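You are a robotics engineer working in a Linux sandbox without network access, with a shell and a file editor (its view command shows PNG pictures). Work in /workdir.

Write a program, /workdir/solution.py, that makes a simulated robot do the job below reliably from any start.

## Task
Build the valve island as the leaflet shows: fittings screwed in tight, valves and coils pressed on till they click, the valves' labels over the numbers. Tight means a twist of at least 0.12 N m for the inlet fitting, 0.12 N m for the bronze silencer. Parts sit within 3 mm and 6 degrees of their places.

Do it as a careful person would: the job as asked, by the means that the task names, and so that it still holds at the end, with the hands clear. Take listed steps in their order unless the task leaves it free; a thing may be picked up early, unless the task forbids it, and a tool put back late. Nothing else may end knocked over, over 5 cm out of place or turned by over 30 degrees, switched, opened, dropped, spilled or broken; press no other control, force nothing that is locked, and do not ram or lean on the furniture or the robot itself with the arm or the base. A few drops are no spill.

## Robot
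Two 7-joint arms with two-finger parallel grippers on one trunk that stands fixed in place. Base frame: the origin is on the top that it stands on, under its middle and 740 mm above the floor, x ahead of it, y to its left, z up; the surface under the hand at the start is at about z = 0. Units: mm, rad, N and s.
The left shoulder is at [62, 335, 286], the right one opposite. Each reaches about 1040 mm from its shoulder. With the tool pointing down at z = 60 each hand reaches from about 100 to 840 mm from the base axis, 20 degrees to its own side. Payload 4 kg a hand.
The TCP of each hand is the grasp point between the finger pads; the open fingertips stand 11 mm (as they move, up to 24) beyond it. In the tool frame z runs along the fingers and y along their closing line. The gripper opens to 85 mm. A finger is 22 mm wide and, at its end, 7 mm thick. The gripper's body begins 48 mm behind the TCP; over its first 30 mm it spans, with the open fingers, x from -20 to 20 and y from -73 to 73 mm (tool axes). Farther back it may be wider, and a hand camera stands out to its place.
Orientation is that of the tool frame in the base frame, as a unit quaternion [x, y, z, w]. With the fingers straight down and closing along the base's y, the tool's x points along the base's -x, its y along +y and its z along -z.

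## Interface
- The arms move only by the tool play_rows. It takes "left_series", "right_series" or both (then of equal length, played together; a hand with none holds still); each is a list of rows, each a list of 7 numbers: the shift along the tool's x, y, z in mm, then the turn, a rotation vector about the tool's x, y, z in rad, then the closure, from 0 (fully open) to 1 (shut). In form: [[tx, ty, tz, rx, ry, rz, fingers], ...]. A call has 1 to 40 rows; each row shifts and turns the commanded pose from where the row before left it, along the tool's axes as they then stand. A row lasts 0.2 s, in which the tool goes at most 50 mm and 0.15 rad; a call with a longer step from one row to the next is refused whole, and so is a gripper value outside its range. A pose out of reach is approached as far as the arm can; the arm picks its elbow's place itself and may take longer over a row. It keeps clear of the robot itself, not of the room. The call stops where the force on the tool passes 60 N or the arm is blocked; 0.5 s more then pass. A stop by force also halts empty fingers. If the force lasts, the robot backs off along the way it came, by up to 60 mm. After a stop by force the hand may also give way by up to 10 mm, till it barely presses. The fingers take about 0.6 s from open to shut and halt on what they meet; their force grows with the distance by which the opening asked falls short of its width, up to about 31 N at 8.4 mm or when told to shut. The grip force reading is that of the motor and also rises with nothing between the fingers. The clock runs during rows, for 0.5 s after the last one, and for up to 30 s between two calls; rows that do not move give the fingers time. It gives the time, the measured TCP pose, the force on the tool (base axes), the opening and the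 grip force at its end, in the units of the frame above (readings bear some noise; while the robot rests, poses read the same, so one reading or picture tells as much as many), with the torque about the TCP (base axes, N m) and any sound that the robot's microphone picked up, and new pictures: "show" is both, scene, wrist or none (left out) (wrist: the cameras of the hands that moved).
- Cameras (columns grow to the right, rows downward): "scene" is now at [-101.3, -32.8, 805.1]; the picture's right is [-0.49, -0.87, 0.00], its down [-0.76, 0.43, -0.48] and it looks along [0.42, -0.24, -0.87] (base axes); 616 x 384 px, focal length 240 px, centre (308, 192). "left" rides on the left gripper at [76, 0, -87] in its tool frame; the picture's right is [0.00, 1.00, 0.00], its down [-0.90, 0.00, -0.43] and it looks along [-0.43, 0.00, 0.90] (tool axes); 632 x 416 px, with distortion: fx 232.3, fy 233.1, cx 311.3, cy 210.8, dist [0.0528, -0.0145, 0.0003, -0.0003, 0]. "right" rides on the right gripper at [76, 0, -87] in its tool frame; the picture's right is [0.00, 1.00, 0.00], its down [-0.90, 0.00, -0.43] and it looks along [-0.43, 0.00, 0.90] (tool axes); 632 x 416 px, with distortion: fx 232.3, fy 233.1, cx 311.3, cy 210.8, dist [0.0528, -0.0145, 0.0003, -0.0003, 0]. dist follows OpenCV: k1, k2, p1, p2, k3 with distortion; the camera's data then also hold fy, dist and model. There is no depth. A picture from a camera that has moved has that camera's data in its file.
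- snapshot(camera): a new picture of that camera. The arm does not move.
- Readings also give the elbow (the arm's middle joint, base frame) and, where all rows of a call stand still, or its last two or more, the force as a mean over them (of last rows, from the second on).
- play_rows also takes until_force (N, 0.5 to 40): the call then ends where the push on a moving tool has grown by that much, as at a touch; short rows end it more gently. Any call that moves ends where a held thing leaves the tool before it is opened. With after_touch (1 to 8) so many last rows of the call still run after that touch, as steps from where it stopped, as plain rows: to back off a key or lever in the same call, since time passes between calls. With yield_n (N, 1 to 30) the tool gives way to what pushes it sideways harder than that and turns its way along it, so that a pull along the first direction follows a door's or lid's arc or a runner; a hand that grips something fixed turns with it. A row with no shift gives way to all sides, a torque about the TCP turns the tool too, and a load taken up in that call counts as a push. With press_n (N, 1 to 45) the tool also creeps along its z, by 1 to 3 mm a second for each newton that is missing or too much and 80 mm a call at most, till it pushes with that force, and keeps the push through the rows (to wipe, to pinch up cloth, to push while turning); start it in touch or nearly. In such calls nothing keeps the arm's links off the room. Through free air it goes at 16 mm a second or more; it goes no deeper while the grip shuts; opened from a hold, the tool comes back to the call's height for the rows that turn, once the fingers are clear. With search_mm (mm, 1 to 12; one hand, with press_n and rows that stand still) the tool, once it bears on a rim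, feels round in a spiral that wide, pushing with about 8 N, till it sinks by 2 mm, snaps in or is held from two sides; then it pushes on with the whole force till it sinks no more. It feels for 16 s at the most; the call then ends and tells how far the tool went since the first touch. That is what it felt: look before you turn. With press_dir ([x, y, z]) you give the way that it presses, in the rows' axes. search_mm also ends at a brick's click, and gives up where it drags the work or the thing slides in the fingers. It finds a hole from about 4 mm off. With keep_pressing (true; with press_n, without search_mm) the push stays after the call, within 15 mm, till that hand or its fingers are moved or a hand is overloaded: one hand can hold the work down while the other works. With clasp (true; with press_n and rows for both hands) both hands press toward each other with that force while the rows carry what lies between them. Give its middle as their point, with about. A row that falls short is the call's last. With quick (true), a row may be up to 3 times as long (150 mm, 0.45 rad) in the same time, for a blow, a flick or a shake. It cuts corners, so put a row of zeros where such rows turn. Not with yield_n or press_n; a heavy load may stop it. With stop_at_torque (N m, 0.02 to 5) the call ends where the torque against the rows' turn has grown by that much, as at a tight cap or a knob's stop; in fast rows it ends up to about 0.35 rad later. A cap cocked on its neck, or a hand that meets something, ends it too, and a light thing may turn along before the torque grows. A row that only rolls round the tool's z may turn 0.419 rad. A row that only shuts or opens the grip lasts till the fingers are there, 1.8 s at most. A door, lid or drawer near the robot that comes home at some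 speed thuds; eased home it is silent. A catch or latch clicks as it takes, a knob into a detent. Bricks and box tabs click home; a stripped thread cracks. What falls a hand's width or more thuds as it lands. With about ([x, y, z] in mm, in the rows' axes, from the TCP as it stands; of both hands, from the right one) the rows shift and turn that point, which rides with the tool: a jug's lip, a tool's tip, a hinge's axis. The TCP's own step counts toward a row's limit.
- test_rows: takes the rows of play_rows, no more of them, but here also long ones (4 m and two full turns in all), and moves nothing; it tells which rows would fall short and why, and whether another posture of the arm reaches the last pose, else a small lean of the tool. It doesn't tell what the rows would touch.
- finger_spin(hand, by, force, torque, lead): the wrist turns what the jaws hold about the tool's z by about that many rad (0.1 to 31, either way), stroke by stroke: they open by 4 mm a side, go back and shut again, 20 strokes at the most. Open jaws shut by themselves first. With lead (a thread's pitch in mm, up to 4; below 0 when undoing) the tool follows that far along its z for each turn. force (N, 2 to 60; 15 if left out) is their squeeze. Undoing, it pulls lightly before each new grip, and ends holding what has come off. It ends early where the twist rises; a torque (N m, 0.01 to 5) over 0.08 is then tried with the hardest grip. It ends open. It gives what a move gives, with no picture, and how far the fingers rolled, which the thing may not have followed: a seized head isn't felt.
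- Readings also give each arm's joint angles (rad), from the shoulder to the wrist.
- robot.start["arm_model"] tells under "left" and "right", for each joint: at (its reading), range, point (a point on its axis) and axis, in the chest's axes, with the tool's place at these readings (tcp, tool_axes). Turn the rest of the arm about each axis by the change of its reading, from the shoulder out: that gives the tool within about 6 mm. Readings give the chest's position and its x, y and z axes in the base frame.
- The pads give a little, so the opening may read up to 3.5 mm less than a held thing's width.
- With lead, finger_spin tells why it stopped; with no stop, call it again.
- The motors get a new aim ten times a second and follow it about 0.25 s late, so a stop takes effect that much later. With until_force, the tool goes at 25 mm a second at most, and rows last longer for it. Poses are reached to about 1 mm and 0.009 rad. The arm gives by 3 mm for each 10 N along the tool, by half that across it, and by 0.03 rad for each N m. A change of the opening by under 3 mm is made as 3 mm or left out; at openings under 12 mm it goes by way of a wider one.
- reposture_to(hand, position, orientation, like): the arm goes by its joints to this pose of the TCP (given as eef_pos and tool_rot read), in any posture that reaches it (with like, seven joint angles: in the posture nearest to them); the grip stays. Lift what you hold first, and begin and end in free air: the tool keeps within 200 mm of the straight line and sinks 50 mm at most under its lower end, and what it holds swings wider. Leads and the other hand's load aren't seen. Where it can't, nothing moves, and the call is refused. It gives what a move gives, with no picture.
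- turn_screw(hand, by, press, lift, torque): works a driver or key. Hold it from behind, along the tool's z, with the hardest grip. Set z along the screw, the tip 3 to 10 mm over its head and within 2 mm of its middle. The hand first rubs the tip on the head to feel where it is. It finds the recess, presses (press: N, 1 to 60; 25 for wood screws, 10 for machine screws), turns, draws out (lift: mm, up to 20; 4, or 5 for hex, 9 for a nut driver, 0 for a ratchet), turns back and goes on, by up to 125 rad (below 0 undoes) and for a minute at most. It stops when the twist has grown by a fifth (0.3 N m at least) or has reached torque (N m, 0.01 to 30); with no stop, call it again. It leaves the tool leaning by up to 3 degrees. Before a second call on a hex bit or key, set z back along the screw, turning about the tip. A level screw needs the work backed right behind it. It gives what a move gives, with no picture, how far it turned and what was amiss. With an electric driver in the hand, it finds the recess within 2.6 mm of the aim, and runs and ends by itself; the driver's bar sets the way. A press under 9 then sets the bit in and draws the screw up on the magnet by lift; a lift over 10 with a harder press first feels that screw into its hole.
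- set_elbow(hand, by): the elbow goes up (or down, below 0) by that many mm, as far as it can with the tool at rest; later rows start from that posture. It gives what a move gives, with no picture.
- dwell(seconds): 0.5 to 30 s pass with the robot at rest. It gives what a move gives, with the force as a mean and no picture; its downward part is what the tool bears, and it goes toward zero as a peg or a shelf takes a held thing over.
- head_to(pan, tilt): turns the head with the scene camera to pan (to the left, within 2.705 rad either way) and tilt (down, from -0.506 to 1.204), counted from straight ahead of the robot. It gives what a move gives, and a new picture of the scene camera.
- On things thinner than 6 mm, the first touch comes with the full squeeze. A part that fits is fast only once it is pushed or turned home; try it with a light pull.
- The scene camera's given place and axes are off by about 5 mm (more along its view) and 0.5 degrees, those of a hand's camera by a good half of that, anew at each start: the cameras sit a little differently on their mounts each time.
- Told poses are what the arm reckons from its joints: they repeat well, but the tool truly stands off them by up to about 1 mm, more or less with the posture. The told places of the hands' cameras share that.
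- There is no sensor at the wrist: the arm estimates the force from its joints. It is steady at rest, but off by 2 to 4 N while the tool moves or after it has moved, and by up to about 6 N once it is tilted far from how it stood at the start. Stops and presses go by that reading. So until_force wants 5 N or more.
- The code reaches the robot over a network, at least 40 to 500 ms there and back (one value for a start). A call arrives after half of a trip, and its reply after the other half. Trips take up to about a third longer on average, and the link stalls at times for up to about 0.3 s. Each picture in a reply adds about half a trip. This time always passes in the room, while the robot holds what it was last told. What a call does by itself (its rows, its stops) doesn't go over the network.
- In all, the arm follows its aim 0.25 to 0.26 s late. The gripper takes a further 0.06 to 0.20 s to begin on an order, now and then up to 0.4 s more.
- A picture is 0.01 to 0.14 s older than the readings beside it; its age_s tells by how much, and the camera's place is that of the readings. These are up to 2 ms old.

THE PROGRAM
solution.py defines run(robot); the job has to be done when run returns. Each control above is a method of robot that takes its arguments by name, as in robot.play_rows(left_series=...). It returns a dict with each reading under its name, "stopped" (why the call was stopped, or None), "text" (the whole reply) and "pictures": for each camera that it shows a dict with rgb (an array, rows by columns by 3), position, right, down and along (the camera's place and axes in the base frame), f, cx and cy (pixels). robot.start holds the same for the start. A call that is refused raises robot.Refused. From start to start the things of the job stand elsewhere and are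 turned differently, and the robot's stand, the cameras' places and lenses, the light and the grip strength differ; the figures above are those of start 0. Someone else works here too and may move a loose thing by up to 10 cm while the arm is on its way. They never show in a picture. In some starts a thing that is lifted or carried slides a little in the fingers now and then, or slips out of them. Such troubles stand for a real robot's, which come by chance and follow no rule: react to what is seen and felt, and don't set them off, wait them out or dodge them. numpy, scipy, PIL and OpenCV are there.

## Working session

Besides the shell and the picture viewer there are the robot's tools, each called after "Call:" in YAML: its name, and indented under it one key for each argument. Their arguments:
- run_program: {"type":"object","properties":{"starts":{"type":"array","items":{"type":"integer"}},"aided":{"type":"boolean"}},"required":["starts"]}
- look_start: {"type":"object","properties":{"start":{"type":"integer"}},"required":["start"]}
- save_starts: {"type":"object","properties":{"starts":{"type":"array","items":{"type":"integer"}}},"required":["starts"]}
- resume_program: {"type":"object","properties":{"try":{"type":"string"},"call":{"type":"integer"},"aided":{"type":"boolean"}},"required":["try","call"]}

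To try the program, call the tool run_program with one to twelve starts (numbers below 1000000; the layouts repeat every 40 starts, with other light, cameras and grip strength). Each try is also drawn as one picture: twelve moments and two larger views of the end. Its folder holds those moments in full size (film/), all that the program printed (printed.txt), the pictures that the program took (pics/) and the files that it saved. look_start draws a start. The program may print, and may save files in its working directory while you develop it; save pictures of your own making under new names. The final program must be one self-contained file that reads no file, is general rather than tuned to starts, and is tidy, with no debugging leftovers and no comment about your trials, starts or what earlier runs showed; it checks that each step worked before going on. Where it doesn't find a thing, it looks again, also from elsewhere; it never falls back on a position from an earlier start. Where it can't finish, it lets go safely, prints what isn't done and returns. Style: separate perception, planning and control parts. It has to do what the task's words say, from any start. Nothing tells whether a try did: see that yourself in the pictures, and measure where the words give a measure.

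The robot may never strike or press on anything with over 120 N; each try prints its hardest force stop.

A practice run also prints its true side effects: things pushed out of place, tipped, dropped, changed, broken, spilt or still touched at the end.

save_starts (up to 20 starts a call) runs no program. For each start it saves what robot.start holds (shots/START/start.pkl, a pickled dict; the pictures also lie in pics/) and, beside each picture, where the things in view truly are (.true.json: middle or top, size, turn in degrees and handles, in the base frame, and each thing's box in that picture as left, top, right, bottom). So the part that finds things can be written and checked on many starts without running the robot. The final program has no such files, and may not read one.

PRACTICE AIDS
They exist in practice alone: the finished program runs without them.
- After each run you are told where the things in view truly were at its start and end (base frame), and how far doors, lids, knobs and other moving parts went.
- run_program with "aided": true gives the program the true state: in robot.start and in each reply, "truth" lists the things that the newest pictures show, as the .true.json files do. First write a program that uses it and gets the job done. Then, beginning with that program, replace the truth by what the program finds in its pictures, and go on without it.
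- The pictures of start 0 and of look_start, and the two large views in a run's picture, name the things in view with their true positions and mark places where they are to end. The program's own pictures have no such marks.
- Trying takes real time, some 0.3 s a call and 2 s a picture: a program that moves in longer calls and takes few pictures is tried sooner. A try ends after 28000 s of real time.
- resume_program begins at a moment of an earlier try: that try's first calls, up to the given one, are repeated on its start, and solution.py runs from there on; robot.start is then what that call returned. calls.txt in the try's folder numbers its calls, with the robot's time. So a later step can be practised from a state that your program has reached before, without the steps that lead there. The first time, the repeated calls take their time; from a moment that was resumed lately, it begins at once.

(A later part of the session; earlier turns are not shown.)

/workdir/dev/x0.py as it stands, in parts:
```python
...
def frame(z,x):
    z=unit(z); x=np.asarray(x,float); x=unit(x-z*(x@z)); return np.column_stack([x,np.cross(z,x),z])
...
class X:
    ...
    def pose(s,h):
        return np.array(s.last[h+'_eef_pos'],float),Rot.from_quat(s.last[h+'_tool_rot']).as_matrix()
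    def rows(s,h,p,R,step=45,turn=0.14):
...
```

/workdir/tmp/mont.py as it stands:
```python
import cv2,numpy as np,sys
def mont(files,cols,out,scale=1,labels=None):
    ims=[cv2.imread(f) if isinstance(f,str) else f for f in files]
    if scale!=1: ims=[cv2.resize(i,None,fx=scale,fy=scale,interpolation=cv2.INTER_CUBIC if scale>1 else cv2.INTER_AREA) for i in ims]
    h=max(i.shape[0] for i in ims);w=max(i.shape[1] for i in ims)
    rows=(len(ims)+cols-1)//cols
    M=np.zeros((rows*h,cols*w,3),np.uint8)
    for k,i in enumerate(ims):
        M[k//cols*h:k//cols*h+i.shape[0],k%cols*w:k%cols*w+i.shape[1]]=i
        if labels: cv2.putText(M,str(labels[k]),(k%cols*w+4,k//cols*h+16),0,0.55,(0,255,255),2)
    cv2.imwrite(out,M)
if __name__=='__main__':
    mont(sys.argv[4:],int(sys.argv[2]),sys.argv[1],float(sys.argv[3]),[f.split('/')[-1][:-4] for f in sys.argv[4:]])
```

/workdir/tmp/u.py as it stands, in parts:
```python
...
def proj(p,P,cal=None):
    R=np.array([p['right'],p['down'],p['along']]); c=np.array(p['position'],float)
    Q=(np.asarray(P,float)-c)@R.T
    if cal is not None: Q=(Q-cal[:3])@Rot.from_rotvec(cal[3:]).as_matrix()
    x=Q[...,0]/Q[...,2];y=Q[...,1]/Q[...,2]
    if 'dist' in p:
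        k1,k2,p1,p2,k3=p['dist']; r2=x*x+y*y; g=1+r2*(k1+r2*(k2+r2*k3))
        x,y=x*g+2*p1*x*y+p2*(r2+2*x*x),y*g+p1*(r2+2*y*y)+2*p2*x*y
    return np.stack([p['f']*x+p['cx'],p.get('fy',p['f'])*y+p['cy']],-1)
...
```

View /workdir/tmp/m0.png

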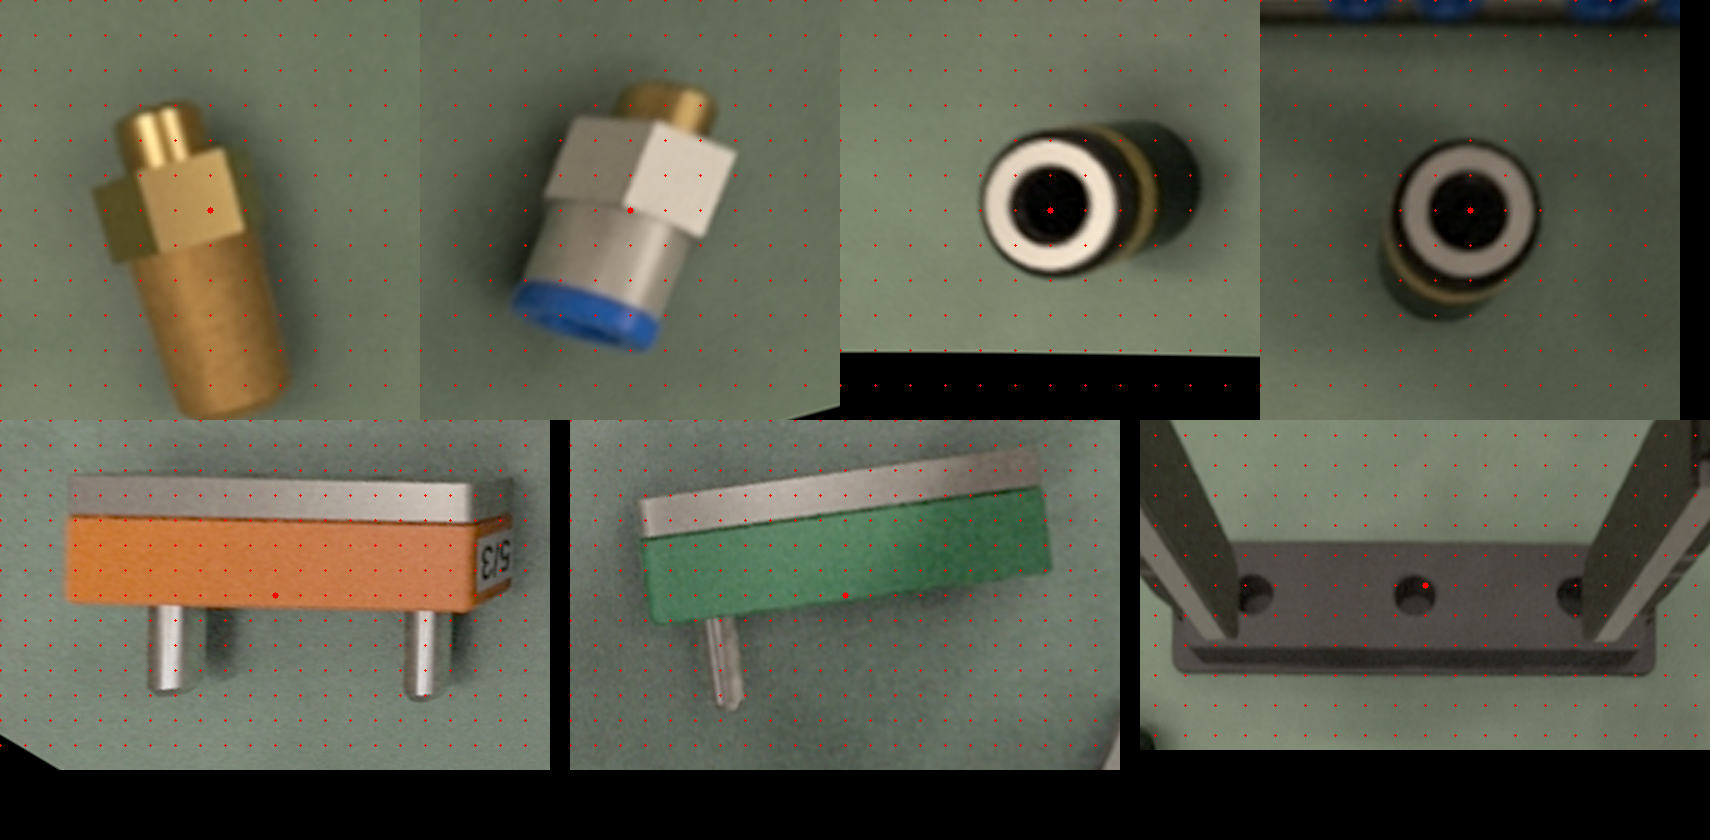

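```bash
cd /workdir
cat > dev/p0_basics.py <<'E'
"""Builds the valve island: fittings screwed in, valves and coils pressed on.

The parts of this file, in order: geometry, shapes, perception, planning, control, the job.
Units are mm, rad and N. A pose is a 4 x 4 matrix that maps a thing's frame into the base frame.
"""
from collections import namedtuple
from functools import lru_cache
from itertools import product

import cv2
import numpy as np
from scipy.spatial.transform import Rotation

# ======================================================================================
# Geometry
# ======================================================================================

X, Y, Z = np.eye(3)
DEG = np.pi / 180


def unit(v):
    v = np.asarray(v, float)
    return v / np.maximum(np.linalg.norm(v, axis=-1, keepdims=True), 1e-12)


def pose(axes=None, origin=(0, 0, 0)):
    T = np.eye(4)
    if axes is not None:
        T[:3, :3] = axes
    T[:3, 3] = origin
    return T


def shift(x=0.0, y=0.0, z=0.0):
    return pose(None, (x, y, z))


def turn(axis, angle):
    return pose(cv2.Rodrigues(np.asarray(axis, float) * angle)[0])


def twist(motion):
    """The pose for a shift (first three numbers) and a rotation vector (last three)."""
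    motion = np.asarray(motion, float)
    return pose(cv2.Rodrigues(motion[3:].copy())[0], motion[:3])


def inverse(T):
    return pose(T[:3, :3].T, -T[:3, :3].T @ T[:3, 3])


def carry(T, points):
    return np.asarray(points, float) @ T[:3, :3].T + T[:3, 3]


def aim(z, x, origin=(0, 0, 0)):
    """The pose with this z axis whose x axis is nearest to x."""
    z = unit(z)
    x = unit(np.asarray(x, float) - z * np.dot(x, z))
    return pose(np.column_stack([x, np.cross(z, x), z]), origin)


def heading(angle):
    return np.array([np.cos(angle), np.sin(angle), 0.0])


def bearing(v):
    return float(np.arctan2(v[1], v[0]))


def rotation_between(A, B):
    """The rotation vector, in A's axes, that turns pose A into pose B."""
    return Rotation.from_matrix(A[:3, :3].T @ B[:3, :3]).as_rotvec()


def angle_between(A, B):
    return float(np.linalg.norm(rotation_between(A, B)))


def distance(A, B):
    return float(np.linalg.norm(A[:3, 3] - B[:3, 3]))


def blend(A, B, share):
    """The pose that share of the way from A to B."""
    T = A @ turn(rotation_between(A, B), share)
    T[:3, 3] = A[:3, 3] + share * (B[:3, 3] - A[:3, 3])
    return T


def raised(T, height):
    return shift(z=height) @ T


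def wrap(angle):
    return (angle + np.pi) % (2 * np.pi) - np.pi


E
cat > dev/p1_shapes.py <<'E'
# ======================================================================================
# Shapes: what the things look like and how much room they take
# ======================================================================================

class Solid:
    """A convex piece between two level rings of corners, each in anticlockwise order."""

    def __init__(self, low, high, paint, smooth=False, top_paint=None):
        self.low, self.high = np.asarray(low, float), np.asarray(high, float)
        self.paint, self.top_paint, self.smooth = paint, top_paint or paint, smooth
        self.sides = unit(np.cross(np.roll(self.low, -1, 0) - self.low, self.high - self.low))
        self.normals = np.vstack([self.sides, -Z, Z])
        self.offsets = np.r_[(self.sides * self.low).sum(1), -self.low[0, 2], self.high[0, 2]]

    def edges(self):
        """Each edge's two ends, the normals of its two faces, and whether it is a crease."""
        for k, side in enumerate(self.sides):
            following = (k + 1) % len(self.sides)
            yield self.low[k], self.low[following], side, -Z, True
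            yield self.high[k], self.high[following], side, Z, True
            yield self.low[k], self.high[k], side, self.sides[k - 1], not self.smooth

    def skin(self, spacing):
        """Points spread evenly over the faces, each with its normal and its paint."""
        height = self.high[0, 2] - self.low[0, 2]
        lengths = np.linalg.norm(np.roll(self.low, -1, 0) - self.low, axis=1)
        marks = np.r_[0, np.cumsum(lengths)]
        for way, share in product(marks[-1] * middles(marks[-1], spacing), middles(height, spacing)):
            k = np.searchsorted(marks, way) - 1
            ring = self.low + share * (self.high - self.low)
            step = (ring[(k + 1) % len(ring)] - ring[k]) * (way - marks[k]) / lengths[k]
            yield ring[k] + step, self.sides[k], self.paint
        for ring, normal, paint in ((self.low, -Z, self.paint), (self.high, Z, self.top_paint)):
            start, size = ring.min(0), np.ptp(ring, axis=0)
            for a, b in product(middles(size[0], spacing), middles(size[1], spacing)):
                point = start + size * (a, b, 0)
                if (self.normals @ point - self.offsets).max() < 1e-6:
                    yield point, normal, paint


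def middles(length, spacing):
    """The middles, as shares of a length, of its equal pieces of about that spacing."""
    count = max(1, int(length / spacing + 0.537))
    return (np.arange(count) + 0.5) / count


def circle(radius, z, at=(0, 0), corners=20):
    angles = np.arange(corners) * 2 * np.pi / corners
    return np.column_stack([at[0] + radius * np.cos(angles), at[1] + radius * np.sin(angles),
                            np.full(corners, z)])


def box(xs, ys, zs, paint="dark"):
    rings = [[(xs[0], ys[0], z), (xs[1], ys[0], z), (xs[1], ys[1], z), (xs[0], ys[1], z)] for z in zs]
    return Solid(*rings, paint)


def centred_box(length, width, zs, paint):
    return box((-length / 2, length / 2), (-width / 2, width / 2), zs, paint)


def rod(radii, zs, paint, at=(0, 0), top_paint=None):
    radii = np.broadcast_to(radii, 2)
    return Solid(circle(radii[0], zs[0], at), circle(radii[1], zs[1], at), paint, True, top_paint)


def hexagon(flats, zs, paint):
    return Solid(*(circle(flats / np.sqrt(3), z, corners=6) for z in zs), paint)


class Shape:
    """Solids in one frame, with rings drawn on their top faces and spots of other paint."""

    def __init__(self, solids, rings=(), spots=(), spacing=2.5, grain=4.0):
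        self.solids = solids
        self.normals = np.vstack([solid.normals for solid in solids])
        self.offsets = np.concatenate([solid.offsets for solid in solids])
        self.starts = np.cumsum([0] + [len(solid.offsets) for solid in solids[:-1]])
        self.corners = np.vstack([ring for solid in solids for ring in (solid.low, solid.high)])
        self.middle = (self.corners.min(0) + self.corners.max(0)) / 2
        self.radius = np.linalg.norm(self.corners - self.middle, axis=1).max()
        edges = [edge for solid in solids for edge in solid.edges()]
        edges += [(a, b, Z, Z, True) for ring in rings for a, b in zip(ring, np.roll(ring, -1, 0))]
        marks = [(a + share * (b - a), unit(b - a), first, second, crease)
                 for a, b, first, second, crease in edges
                 for share in middles(np.linalg.norm(b - a), spacing)]
        self.edge, self.tangent, self.first, self.second, self.crease = map(np.array, zip(*marks))
        marks = [mark for solid in solids for mark in solid.skin(grain) if mark[2]]
        if marks:
            outer = self.depth(np.array([point + 0.3 * normal for point, normal, _ in marks])) > 0
            marks = [mark for mark, keep in zip(marks, outer) if keep] + list(spots)
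            self.skin, self.facing, self.paint = map(np.array, zip(*marks))

    def depth(self, points):
        """About how far each point is outside the shape; below zero inside it."""
        heights = points @ self.normals.T - self.offsets
        return np.maximum.reduceat(heights, self.starts, axis=-1).min(-1)

    def hides(self, points, eye, margin=-0.15):
        """Whether the shape, grown by the margin, is in the way from the eye to each point."""
        room = self.offsets + margin - self.normals @ eye
        rate = (points - eye) @ self.normals.T
        share = room / np.where(np.abs(rate) < 1e-9, 1e-9, rate)
        enter = np.maximum.reduceat(np.where(rate < -1e-9, share, 0), self.starts, axis=1)
        leave = np.minimum.reduceat(np.where(rate < -1e-9, 1, share), self.starts, axis=1)
        return (enter < np.minimum(leave, 1)).any(1)

    def edges_seen(self, eye):
        """The indices of the edge points that show from this eye."""
        sight = eye - self.edge
        first, second = (sight * self.first).sum(1) > 0, (sight * self.second).sum(1) > 0
        index = np.flatnonzero((first ^ second) | (self.crease & first))
        return index[~self.hides(self.edge[index], eye)]

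    def skin_seen(self, eye):
        """The indices of the surface points that show from this eye, and how squarely."""
        square = (unit(eye - self.skin) * self.facing).sum(1)
        index = np.flatnonzero(square > 0.15)
        index = index[~self.hides(self.skin[index], eye)]
        return index, square[index]


E
cat > dev/p3_view.py <<'E'
# ======================================================================================
# Perception
# ======================================================================================

def sample(image, pixels):
    """An image's values at fractional pixels, given in an array of any shape."""
    flat = np.asarray(pixels, np.float32).reshape(-1, 2)
    rows = np.zeros((len(flat) // 1024 + 1, 1024, 2), np.float32)
    rows.reshape(-1, 2)[:len(flat)] = flat
    values = cv2.remap(image, rows, None, cv2.INTER_LINEAR, borderMode=cv2.BORDER_REPLICATE)
    return values.reshape(-1, *image.shape[2:])[:len(flat)].reshape(pixels.shape[:-1] + image.shape[2:])


class View:
    """A picture with its camera's pose and lens, and the things known to block its sight."""

    def __init__(self, picture, mount=np.eye(4), blockers=()):
        self.rgb = np.asarray(picture["rgb"])[..., :3].astype(np.float32)
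        self.told = aim(picture["along"], picture["right"], picture["position"])
        self.mount, self.blockers = mount, list(blockers)
        self.focal = np.array([picture["f"], picture.get("fy", picture["f"])])
        self.centre = np.array([picture["cx"], picture["cy"]]) - 0.5
        self.lens = np.array(picture.get("dist", np.zeros(5)), float)
        self.size = np.array(self.rgb.shape[1::-1])
        self.tone = cv2.GaussianBlur(np.sqrt(self.rgb + 4), (0, 0), 0.6)

    @property
    def camera(self):
        return self.told @ self.mount

    @property
    def eye(self):
        return self.camera[:3, 3]

    def project(self, points):
        local = carry(inverse(self.camera), points)
        flat = np.clip(local[..., :2] / np.maximum(local[..., 2:], 1e-3), -1.7, 1.7)
        x, y = flat[..., 0], flat[..., 1]
        k1, k2, p1, p2, k3 = self.lens
        r2 = np.minimum(x * x + y * y, 3.2)
        gain = 1 + r2 * (k1 + r2 * (k2 + r2 * k3))
        bent = np.stack([x * gain + 2 * p1 * x * y + p2 * (r2 + 2 * x * x),
                         y * gain + 2 * p2 * x * y + p1 * (r2 + 2 * y * y)], -1)
        return bent * self.focal + self.centre

    def rays(self, pixels):
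        flat = (np.asarray(pixels, float).reshape(-1, 1, 2) - self.centre) / self.focal
        flat = cv2.undistortPoints(flat, np.eye(3), self.lens).reshape(-1, 2)
        return np.column_stack([flat, np.ones(len(flat))]) @ self.camera[:3, :3].T

    def on_level(self, pixels, z):
        """Where the rays of these pixels meet the level z."""
        rays = self.rays(pixels)
        return self.eye + rays * ((z - self.eye[2]) / np.minimum(rays[:, 2:], -1e-3))

    def scale(self, point):
        """Millimetres per pixel at a point."""
        return max((np.asarray(point) - self.eye) @ self.camera[:3, 2], 1.0) / self.focal[0]

    def shows(self, points, border=4, skip=None):
        """Whether each point is in the picture and behind no known thing."""
        pixels = self.project(points)
        seen = ((pixels > border) & (pixels < self.size - 1 - border)).all(1)
        for shape, T in self.blockers:
            if shape is not skip and seen.any():
                back = inverse(T)
                seen[seen] = ~shape.hides(carry(back, points[seen]), carry(back, self.eye), 0.4)
        return seen


Edges = namedtuple("Edges", "index target normal weight")


def find_edges(view, shape, T, reach):
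    """For each edge point that shows, the picture's edge within reach pixels across it."""
    index = shape.edges_seen(carry(inverse(T), view.eye))
    index = index[view.shows(carry(T, shape.edge[index]), skip=shape)]
    pixels = view.project(carry(T, shape.edge[index]))
    along = view.project(carry(T, shape.edge[index] + 0.5 * shape.tangent[index])) - pixels
    along = unit(along)
    normal = along[:, ::-1] * (1, -1)
    steps = np.arange(-np.ceil(2 * reach) - 2, np.ceil(2 * reach) + 3) * 0.5
    lines = pixels[:, None] + steps[:, None] * normal[:, None]
    profile = sum(sample(view.tone, lines + side * along[:, None]) for side in (-0.8, 0, 0.8)) / 3
    slope = np.linalg.norm(profile[:, 2:] - profile[:, :-2], axis=2)
    before, at, after, steps = slope[:, :-2], slope[:, 1:-1], slope[:, 2:], steps[2:-2]
    worth = np.where((at >= before) & (at > after), at / (at + 0.6), 0) * np.exp(-(steps / reach) ** 2)
    best = np.arange(len(index)), worth.argmax(1)
    before, at, after = before[best], at[best], after[best]
    offset = steps[best[1]] + 0.25 * np.clip((after - before) / np.maximum(2 * at - before - after, 1e-6), -1, 1)
    weight = np.where(worth[best] > 0, at ** 2 / (at ** 2 + 0.45 ** 2), 0)
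    return Edges(index, pixels + offset[:, None] * normal, normal, weight)


def edge_misses(view, shape, T, edges):
    return ((view.project(carry(T, shape.edge[edges.index])) - edges.target) * edges.normal).sum(1)


def settle(misses, weight, values, spread, tolerance):
    """One robust Gauss-Newton step; spread is how far each value is expected from zero."""
    base = misses(values)
    slopes = np.column_stack([(misses(values + 0.01 * step) - base) / 0.01 for step in np.diag(spread)])
    weight = weight / (1 + (base / tolerance) ** 2) ** 2
    normal = slopes.T @ (slopes * weight[:, None]) + np.eye(len(spread))
    return values - spread * np.linalg.solve(normal, slopes.T @ (weight * base) + values / spread)


E
cat > tmp/lib.py <<'E'
import glob,os
for _f in sorted(glob.glob('/workdir/dev/p[0-9]*.py')):
    exec(compile(open(_f).read(),_f,'exec'))
import pickle
from mont import mont
def L(f): return pickle.load(open(f,'rb'))
def gam(i,g=0.6): return (255*(np.clip(i,0,255)/255.)**g).astype(np.uint8)
def toolpose(last,h): return pose(Rotation.from_quat(last[h+'_tool_rot']).as_matrix(),last[h+'_eef_pos'])
def overlay(view,items,zoom=4,crop=None,pad=12,g=0.7):
    pts=[]
    for shape,T in items:
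        i=shape.edges_seen(carry(inverse(T),view.eye)); P=carry(T,shape.edge[i]); P=P[view.shows(P,skip=shape)]; pts.append(view.project(P))
    allp=np.vstack(pts) if pts else np.zeros((0,2))
    if crop is None:
        if len(allp)==0: crop=(0,0,*view.size)
        else:
            a=np.maximum(allp.min(0)-pad,0).astype(int); b=np.minimum(allp.max(0)+pad,view.size).astype(int); crop=(*a,*b)
    im=gam(view.rgb[crop[1]:crop[3],crop[0]:crop[2],::-1],g)
    if zoom>20: zoom=zoom/max(im.shape[:2])
    im=cv2.resize(im,None,fx=zoom,fy=zoom,interpolation=cv2.INTER_CUBIC)
    for p in allp:
        q=np.round((p-crop[:2]+0.5)*zoom-0.5).astype(int)
        if 0<=q[0]<im.shape[1] and 0<=q[1]<im.shape[0]: im[q[1]:q[1]+1+(zoom>3),q[0]:q[0]+1+(zoom>3)]=(255,0,255)
    return im
E
cat > tmp/ba.py <<'E'
from lib import *
recs=[L(f) for r in ('005','006') for f in sorted(glob.glob(f'../runs/{r}_start3/*_right.pkl'))]
def tip(w): return 11+np.sqrt(57.5**2-(w/2-5.5)**2)-44
def fingers(w):
    t=tip(w); s=[]
    for sg in (1,-1):
        s.append(box((-12,12),sorted((sg*(w/2-.5),sg*(w/2+16))),(t-40,t+1)))
        s.append(box((-20,20),sorted((sg*(w/2-5),sg*(w/2+35))),(-70,t-38)))
    s.append(box((-40,22),(-45,45),(-90,-47)))
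    return Shape(s,grain=50,spacing=50)
FG=fingers(85)
views=[View(r['pic'],blockers=[(FG,toolpose(r['last'],'right'))]) for r in recs]
g0=dict(len=316,wid=88,top=34,pitch=38,pinx=14,pinc=0,pinr=4,pinh=7,iny=139,inx=0,sy=-139,sx=24,pr=7,seam=119,
 rl=150,rw=36,rh=15,rp=54,rr=6.5,cr=10.7,ch=22,co=9.2,ci=5.3)
def shapes(g):
    so=[centred_box(g['wid'],g['len'],(8,g['top']),'metal')]
    so+=[rod(g['pinr'],(g['top'],g['top']+g['pinh']),'brass',(g['pinc']+s*g['pinx'],g['pitch']*(2.5-k))) for k in range(6) for s in(1,-1)]
    rings=[circle(g['pr'],g['top'],a) for a in((g['inx'],g['iny']),(g['sx'],g['sy']),(-g['sx'],g['sy']))]
    M=Shape(so,rings,spacing=4.1,grain=100)
    R=Shape([centred_box(g['rw'],g['rl'],(3,g['rh']),'dark')],[circle(g['rr'],g['rh'],(0,k*g['rp'])) for k in(-1,0,1)],spacing=4.1,grain=100)
    C=Shape([rod(g['cr'],(0,g['ch']),'dark')],[circle(g['co'],g['ch']),circle(g['ci'],g['ch'])],spacing=6.1,grain=100)
    return M,R,C
objs=[(0,[263.5,70.5,-0.005]),(1,[428,-217,0])]+[(2,[*c,0]) for c in([455,-41],[382,-112],[421,47],[210,-249],[181,43],[355,192],[116,13],[337,-1])]
keys=list(g0); nv=len(views)
spread=np.r_[[3,3,3,.005,.005,.005],[2]*len(keys),[5,5,.02]*len(objs),[.3,.3,.3,.001,.001,.001]*nv,[.5,.5]]
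x=np.zeros(len(spread)); cache={}
cen=views[0].centre.copy()
def unpack(x):
    k=6+len(keys); key=tuple(x[6:k])
    if key not in cache: cache[key]=shapes({a:g0[a]+b for a,b in zip(keys,x[6:k])})
    S=cache[key]; Ts=[]
    for s,p in objs:
        q=p+x[k:k+3];k+=3; Ts.append((S[s],shift(q[0],q[1])@turn(Z,q[2])))
    for v in views: v.mount=twist(x[:6])@twist(x[k:k+6]);k+=6; v.centre=cen+x[-2:]
    return Ts
for reach in (6,5,4,3,2,2,1.5,1.5,1.5):
    Ts=unpack(x); M=[]
    for i,v in enumerate(views):
        for j,(s,T) in enumerate(Ts):
            v.blockers=v.blockers[:1]+([Ts[0]] if j else [])
            if v.scale(T[:3,3])>1.2: continue
            e=find_edges(v,s,T,reach)
            if len(e.index)>10: M.append((i,j,e))
    def f(x):
        Ts=unpack(x); return np.concatenate([edge_misses(views[i],*Ts[j],e) for i,j,e in M])
    w=np.concatenate([e.weight for _,_,e in M])*3
    x=settle(f,w,x,spread,reach/2.5); r=f(x); print(reach,len(r),np.median(abs(r)))
np.set_printoptions(precision=3,suppress=True,linewidth=150)
print(x[:6],x[-2:]); print({a:round(float(g0[a]+b),2) for a,b in zip(keys,x[6:])})
Ts=unpack(x); print(np.array([T[:2,3] for s,T in Ts]).ravel(), bearing(Ts[0][1][:3,0]))
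k=6+len(keys)+3*len(objs); print(x[k:-2].reshape(-1,6).std(0))
pickle.dump((x[:6],[T for s,T in Ts]),open('ba.pkl','wb'))
mont([overlay(views[1],Ts[:1],3,(20,110,620,280)),overlay(views[3],Ts[1:2],3,(20,210,620,340))],1,'m0.png')
E
cd tmp; time python3 ba.py
```

```text
6 9758 1.1011825473271641
5 9693 0.8467005211342401
4 9707 0.601591367894
3 9734 0.48619714878789433
2 9754 0.4294221564709997
2 9769 0.4085923539679402
1.5 9774 0.40302198870295736
1.5 9785 0.3958276731001723
1.5 9800 0.39993603938352734
[ 0.653  1.021 -1.532  0.005 -0.002 -0.005] [-0.035  0.218]
{'len': 325.27, 'wid': 89.73, 'top': 31.38, 'pitch': 37.94, 'pinx': 14.13, 'pinc': -2.49, 'pinr': 1.54, 'pinh': 7.54, 'iny': 141.98, 'inx': 0.0, 'sy': -142.25, 'sx': 24.77, 'pr': 6.76, 'seam': 119.0, 'rl': 152.87, 'rw': 36.33, 'rh': 16.32, 'rp': 53.96, 'rr': 6.86, 'cr': 9.45, 'ch': 23.25, 'co': 9.45, 'ci': 5.46}
[ 264.43    70.648  427.143 -217.682  454.915  -40.896  381.048 -111.906  420.475   47.086  209.601 -249.212  180.622   43.626  354.009  192.531
  116.163   14.     336.118   -0.442] 0.00029017712057885937
[0.182 0.21  0.308 0.    0.    0.   ]
real	0m11.648s
user	0m13.473s
sys	0m0.348s
```

View /workdir/tmp/m0.png

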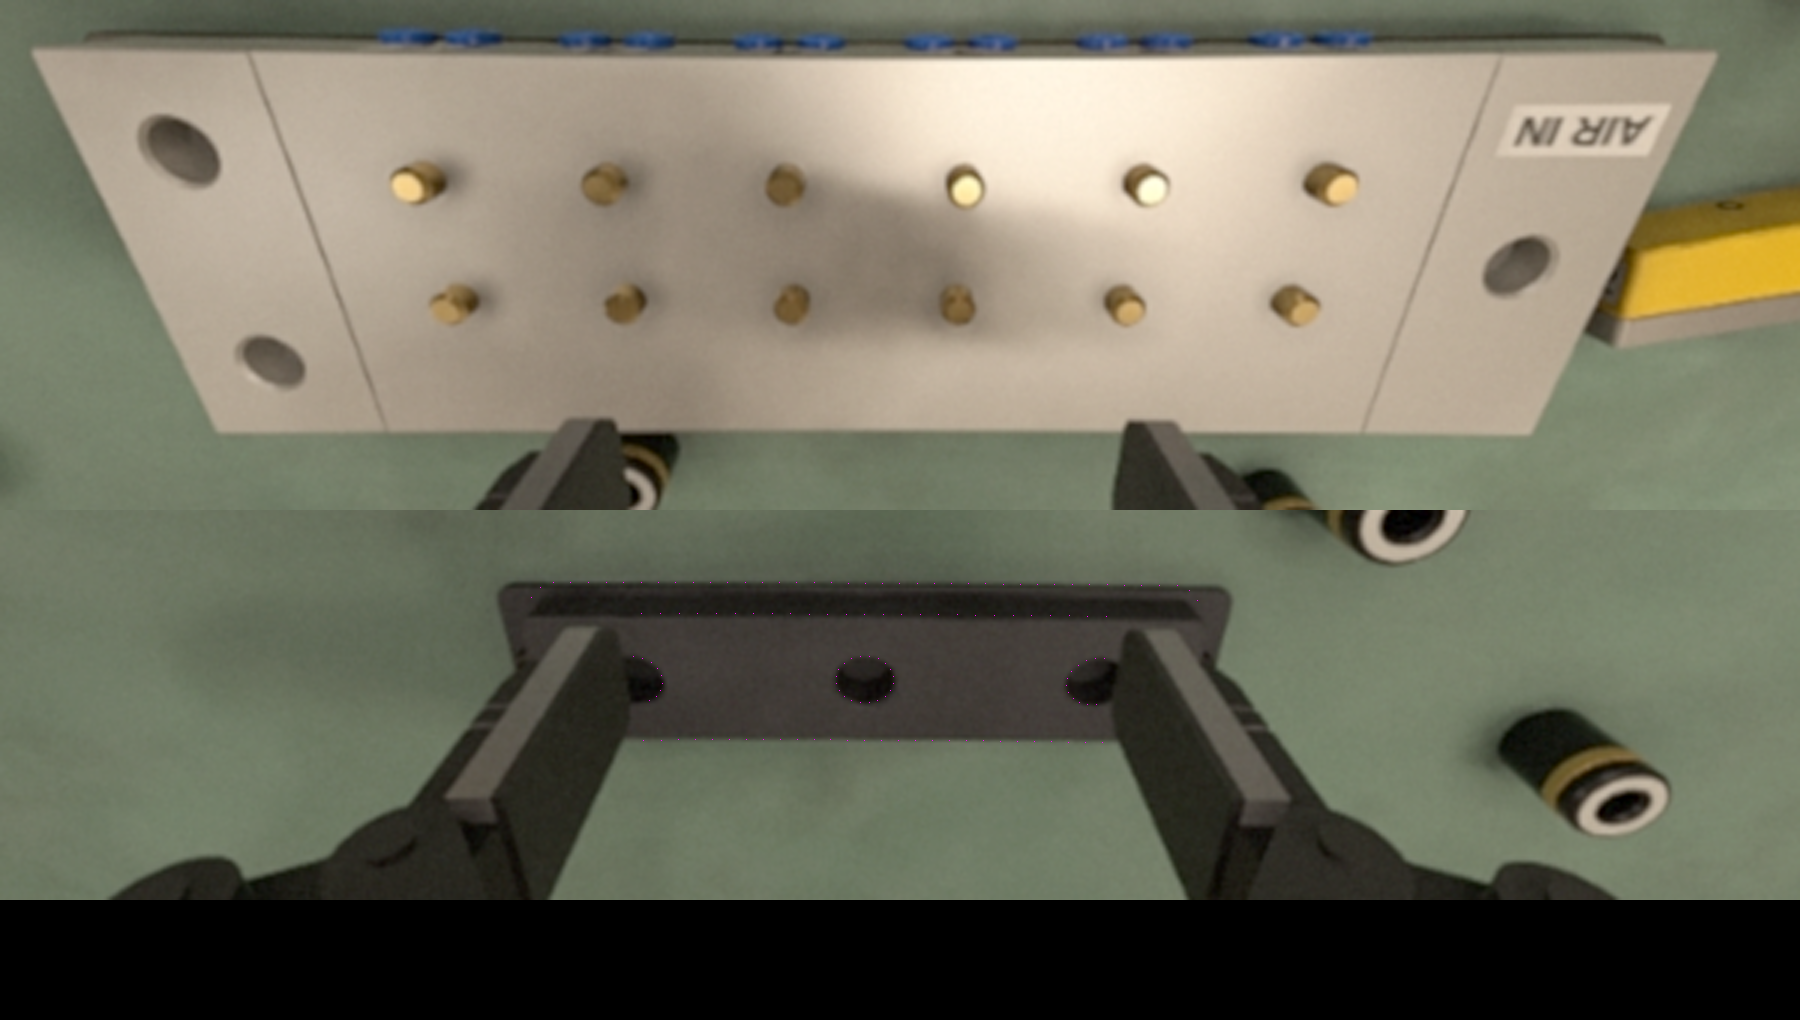

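```bash
cd /workdir/tmp; python3 - <<'E'
s=open('ba.py').read()
s=s.replace("len=316,wid=88,top=34,pitch=38,pinx=14,pinc=0,pinr=4,pinh=7,iny=139,inx=0,sy=-139,sx=24,pr=7,seam=119","len=324,wid=90,top=32,pitch=38,pinx=14,pinc=-4,pinr=4,pinh=6,pint=3,pinz=8,iny=142,inx=0,sy=-142,sx=25,pr=6.8")
s=s.replace("rl=150,rw=36,rh=15","rl=152,rw=36,rh=16").replace("[263.5,70.5,-0.005]","[264.4,70.6,0]")
s=s.replace("for k in range(6) for s in(1,-1)]","for k in range(6) for s in(1,-1)]\n    so+=[rod((g['pinr'],g['pint']),(g['top']+g['pinh'],g['top']+g['pinz']),'brass',(g['pinc']+s*g['pinx'],g['pitch']*(2.5-k))) for k in range(6) for s in(1,-1)]")
s=s.replace("x=np.zeros(len(spread));","x=np.zeros(len(spread));x[:6]=[.65,1,-1.5,.005,-.002,-.005];")
s=s.replace("for reach in (6,5,4,3,2,2,1.5,1.5,1.5)","for reach in (2.5,2,1.5,1.5,1.5,1.2,1.2,1.2)")
s=s.replace("mont([overlay(views[1],Ts[:1],3,(20,110,620,280)),overlay(views[3],Ts[1:2],3,(20,210,620,340))],1,'m0.png')","""
for v in views: v.blockers=v.blockers[:1]
mont([overlay(views[1],Ts[:1],5,(30,110,370,260)),overlay(views[7],Ts[:1],5,(30,145,370,280))],1,'m0.png')""")
open('ba.py','w').write(s)
E
python3 ba.py | tail -6
```

```text
1.2 13325 0.5056984185558085
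[ 0.717  1.228 -1.958  0.006 -0.002 -0.006] [0.086 0.199]
{'len': 326.01, 'wid': 89.9, 'top': 31.42, 'pitch': 38.04, 'pinx': 14.03, 'pinc': -5.07, 'pinr': 3.42, 'pinh': 7.07, 'pint': 2.94, 'pinz': 8.43, 'iny': 142.47, 'inx': -0.0, 'sy': -142.48, 'sx': 24.83, 'pr': 6.79, 'rl': 152.14, 'rw': 36.42, 'rh': 16.37, 'rp': 54.07, 'rr': 6.88, 'cr': 10.35, 'ch': 23.45, 'co': 9.45, 'ci': 5.45}
[ 264.453   70.578  427.496 -217.67   455.192  -40.974  381.49  -111.94   420.895   47.034  209.681 -249.313  180.525   43.51   354.164  192.759
  115.983   13.763  336.345   -0.519] 0.001057199833876141
[0.152 0.173 0.285 0.    0.    0.   ]
```

View /workdir/tmp/m0.png

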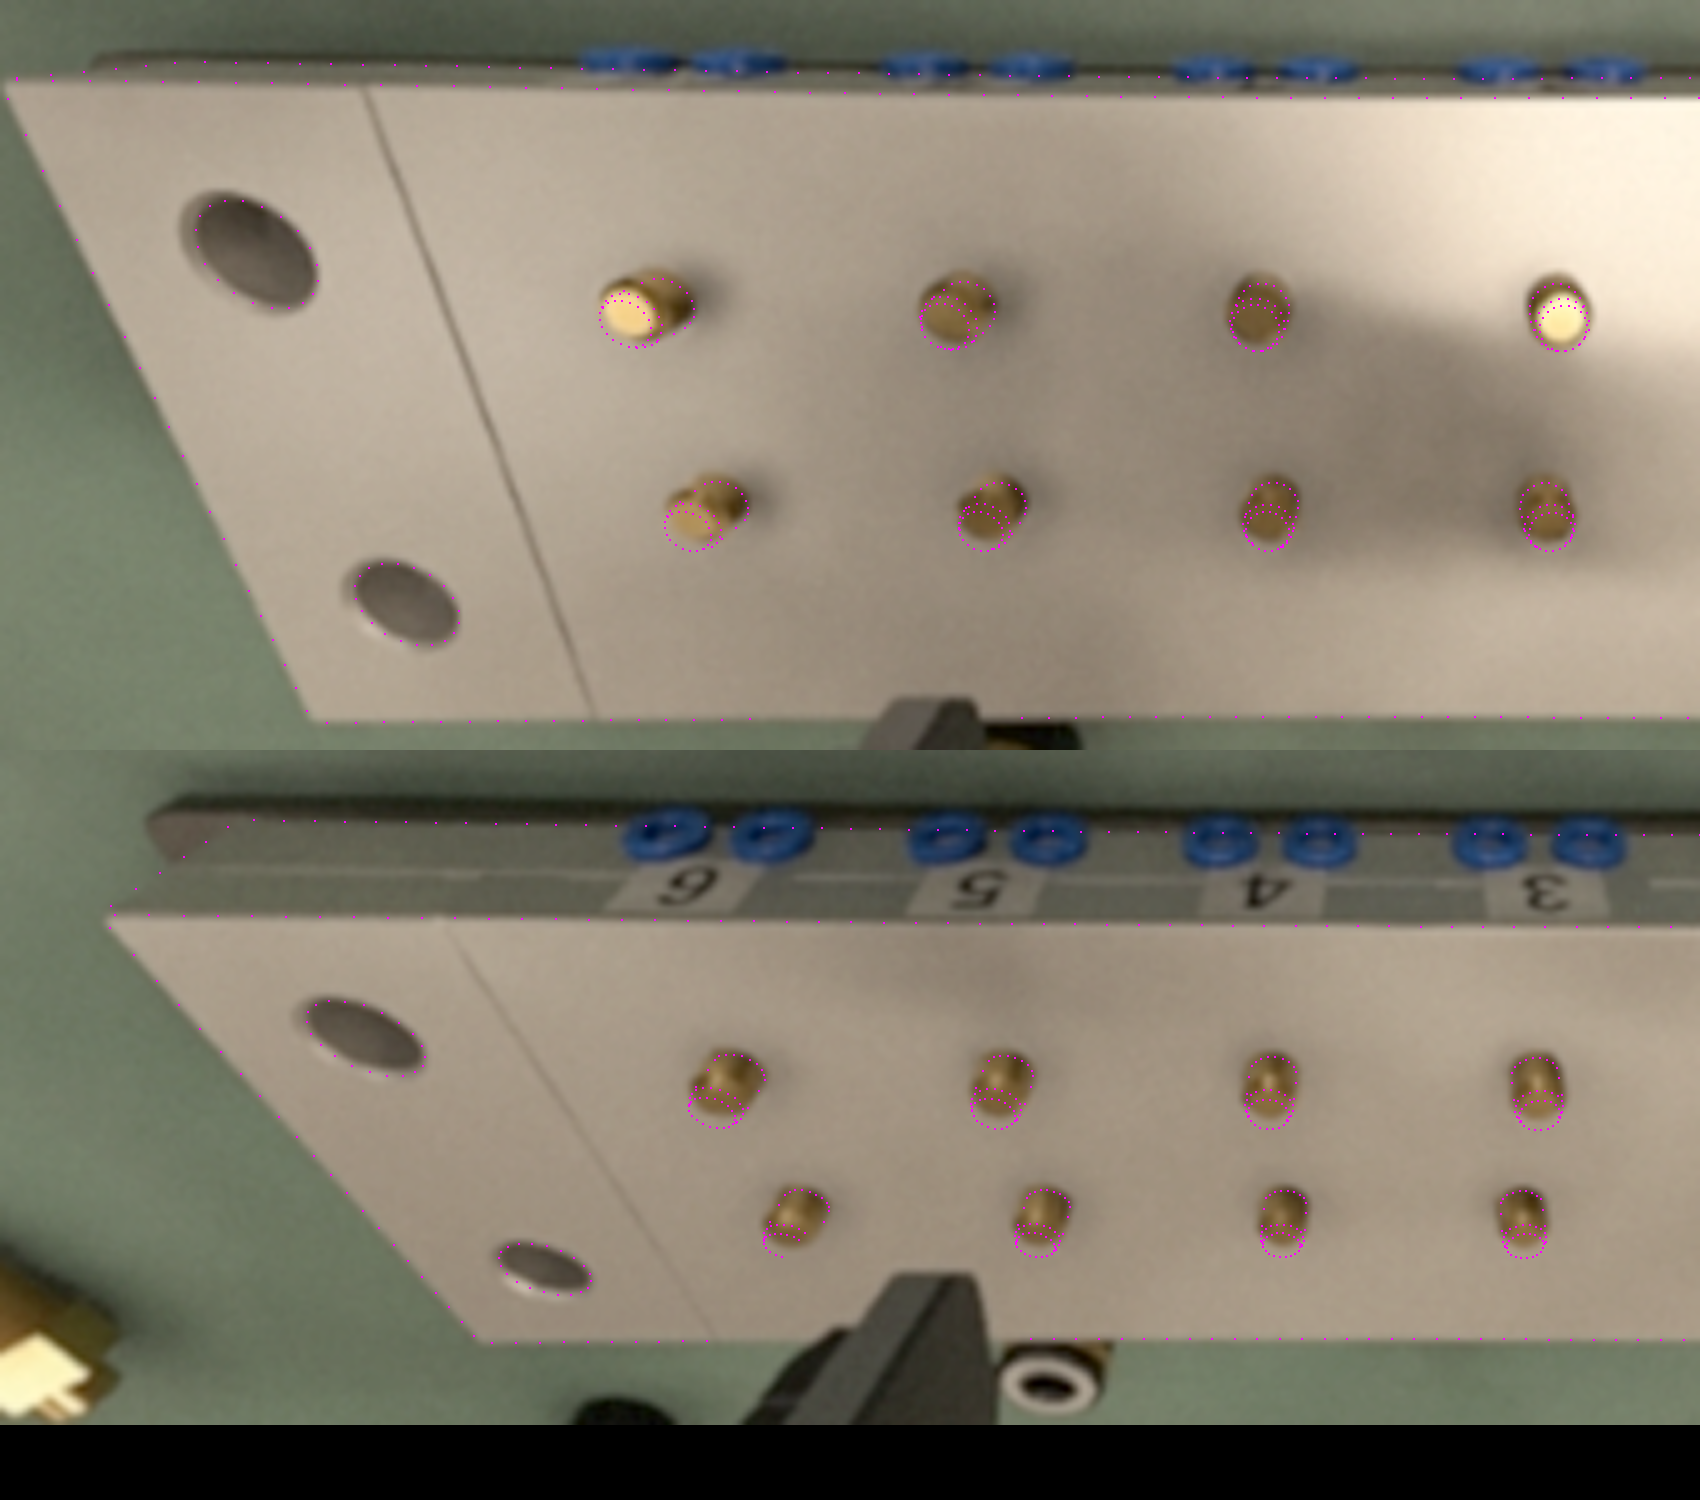

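```bash
cd /workdir; python3 - <<'E'
s=open('dev/p1_shapes.py').read()
s=s.replace('''    def __init__(self, low, high, paint, smooth=False, top_paint=None):
        self.low, self.high = np.asarray(low, float), np.asarray(high, float)
        self.paint, self.top_paint, self.smooth = paint, top_paint or paint, smooth
''','''    def __init__(self, low, high, paint, smooth=False, top_paint=None, lines="all"):
        """lines tells which of its edges pictures are searched for: all, outline, top or none."""
        self.low, self.high = np.asarray(low, float), np.asarray(high, float)
        self.paint, self.top_paint, self.smooth, self.lines = paint, top_paint or paint, smooth, lines
''')
s=s.replace('''            following = (k + 1) % len(self.sides)
            yield self.low[k], self.low[following], side, -Z, True
            yield self.high[k], self.high[following], side, Z, True
            yield self.low[k], self.high[k], side, self.sides[k - 1], not self.smooth
''','''            following, crease = (k + 1) % len(self.sides), self.lines != "outline"
            if self.lines != "none":
                yield self.high[k], self.high[following], side, Z, crease
            if self.lines in ("all", "outline"):
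                yield self.low[k], self.low[following], side, -Z, crease
                yield self.low[k], self.high[k], side, self.sides[k - 1], crease and not self.smooth
''')
s=s.replace('''def box(xs, ys, zs, paint="dark"):''','''def box(xs, ys, zs, paint=None, **style):''').replace("return Solid(*rings, paint)","return Solid(*rings, paint, **style)")
s=s.replace("def centred_box(length, width, zs, paint):","def centred_box(length, width, zs, paint=None, **style):").replace("zs, paint)\n\n\ndef rod","zs, paint, **style)\n\n\ndef rod")
s=s.replace("def rod(radii, zs, paint, at=(0, 0), top_paint=None):","def rod(radii, zs, paint=None, at=(0, 0), **style):").replace("paint, True, top_paint)","paint, True, **style)")
s=s.replace("self.edge, self.tangent, self.first, self.second, self.crease = map(np.array, zip(*marks))","if marks:\n            self.edge, self.tangent, self.first, self.second, self.crease = map(np.array, zip(*marks))")
open('dev/p1_shapes.py','w').write(s)
s=open('tmp/ba.py').read()
s=s.replace("top=32,pitch=38,pinx=14,pinc=-4,pinr=4,pinh=6,pint=3,pinz=8,iny=142,inx=0,sy=-142,sx=25,pr=6.8","top=30.3,pitch=38,pinx=14,pinc=-5,pinr=3.5,pinh=5,pint=2.7,pinz=6.5,iny=142.5,inx=0,sy=-142.5,sx=25,pr=6.8,pz=-0.5,pt=4,pw=11,pe=0,pl=37.5,po=0")
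s=s.replace("len=324","len=326").replace("rh=16","rh=15").replace("cr=10.7,ch=22,co=9.2,ci=5.3","cr=10.7,co=9.4,ci=5.4").replace("g['ch']","22")
s=s.replace("(8,g['top']),'metal')","(8,g['top']),'metal',lines='top')").replace("(2.5-k)))","(2.5-k)),lines='outline')").replace("circle(g['pr'],g['top'],a)","circle(g['pr'],g['top']+g['pz'],a)")
s=s.replace("(3,g['rh']),'dark')","(3,g['rh']),'dark',lines='top')").replace("rod(g['cr'],(0,22),'dark')","rod(g['cr'],(0,22),'dark',lines='outline')")
s=s.replace("return M,R,C","""M.offsets[4:6]-=[0,1.5]
    w=85.1+g['po']; t=tip(85.1)+g['pe']
    F=Shape([box((-g['pw'],g['pw']),sorted((sg*w/2,sg*(w/2+g['pt']))),(t-g['pl'],t)) for sg in(1,-1)],spacing=2.1)
    return M,R,C,F""")
s=s.replace("x[:6]=[.65,1,-1.5,.005,-.002,-.005]","x[:6]=[.65,1,-1,.005,-.002,-.005]")
s=s.replace("    for v in views: v.mount","    Ts.append((S[3],toolpose(recs[-1]['last'],'right')));fv.mount=twist(x[:6])\n    for v in views: v.mount")
s=s.replace("cen=views","fv=View(recs[-1]['pic']);cen=views")
s=s.replace("enumerate(Ts):","enumerate(Ts[:-1]):").replace("    def f(x):","    e=find_edges(fv,*Ts[-1],reach+1.5); M.append((-1,-1,e))\n    def f(x):").replace("edge_misses(views[i],","edge_misses((views+[fv])[i],")
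s=s[:s.index("mont([overlay")]+"mont([overlay(views[7],Ts[:1],4,(30,145,260,280)),overlay(fv,Ts[-1:],4,(160,230,390,365))],2,'m0.png')"
open('tmp/ba.py','w').write(s)
E
cd tmp; python3 ba.py | tail -6
```

```text
1.2 9670 0.23948667941570462
[ 0.771  0.501 -0.682  0.004 -0.002 -0.005] [0.125 0.552]
{'len': 325.84, 'wid': 89.94, 'top': 30.15, 'pitch': 38.08, 'pinx': 13.98, 'pinc': -5.92, 'pinr': 3.9, 'pinh': 5.19, 'pint': 2.86, 'pinz': 6.65, 'iny': 143.09, 'inx': 0.06, 'sy': -143.05, 'sx': 25.04, 'pr': 6.7, 'pz': -0.96, 'pt': 3.8, 'pw': 11.86, 'pe': -0.46, 'pl': 36.89, 'po': 0.37, 'rl': 156.0, 'rw': 35.96, 'rh': 12.48, 'rp': 55.02, 'rr': 6.81, 'cr': 10.64, 'co': 9.45, 'ci': 5.48}
[ 264.634   70.547  429.657 -217.581  455.373  -40.958  381.449 -112.089  420.96    47.053  209.51  -249.407  180.65    43.608  354.355  192.728
  116.196   14.019  336.43    -0.576  274.5     73.5  ] 0.0004639895381034076
[0.119 0.077 0.167 0.    0.    0.   ]
```

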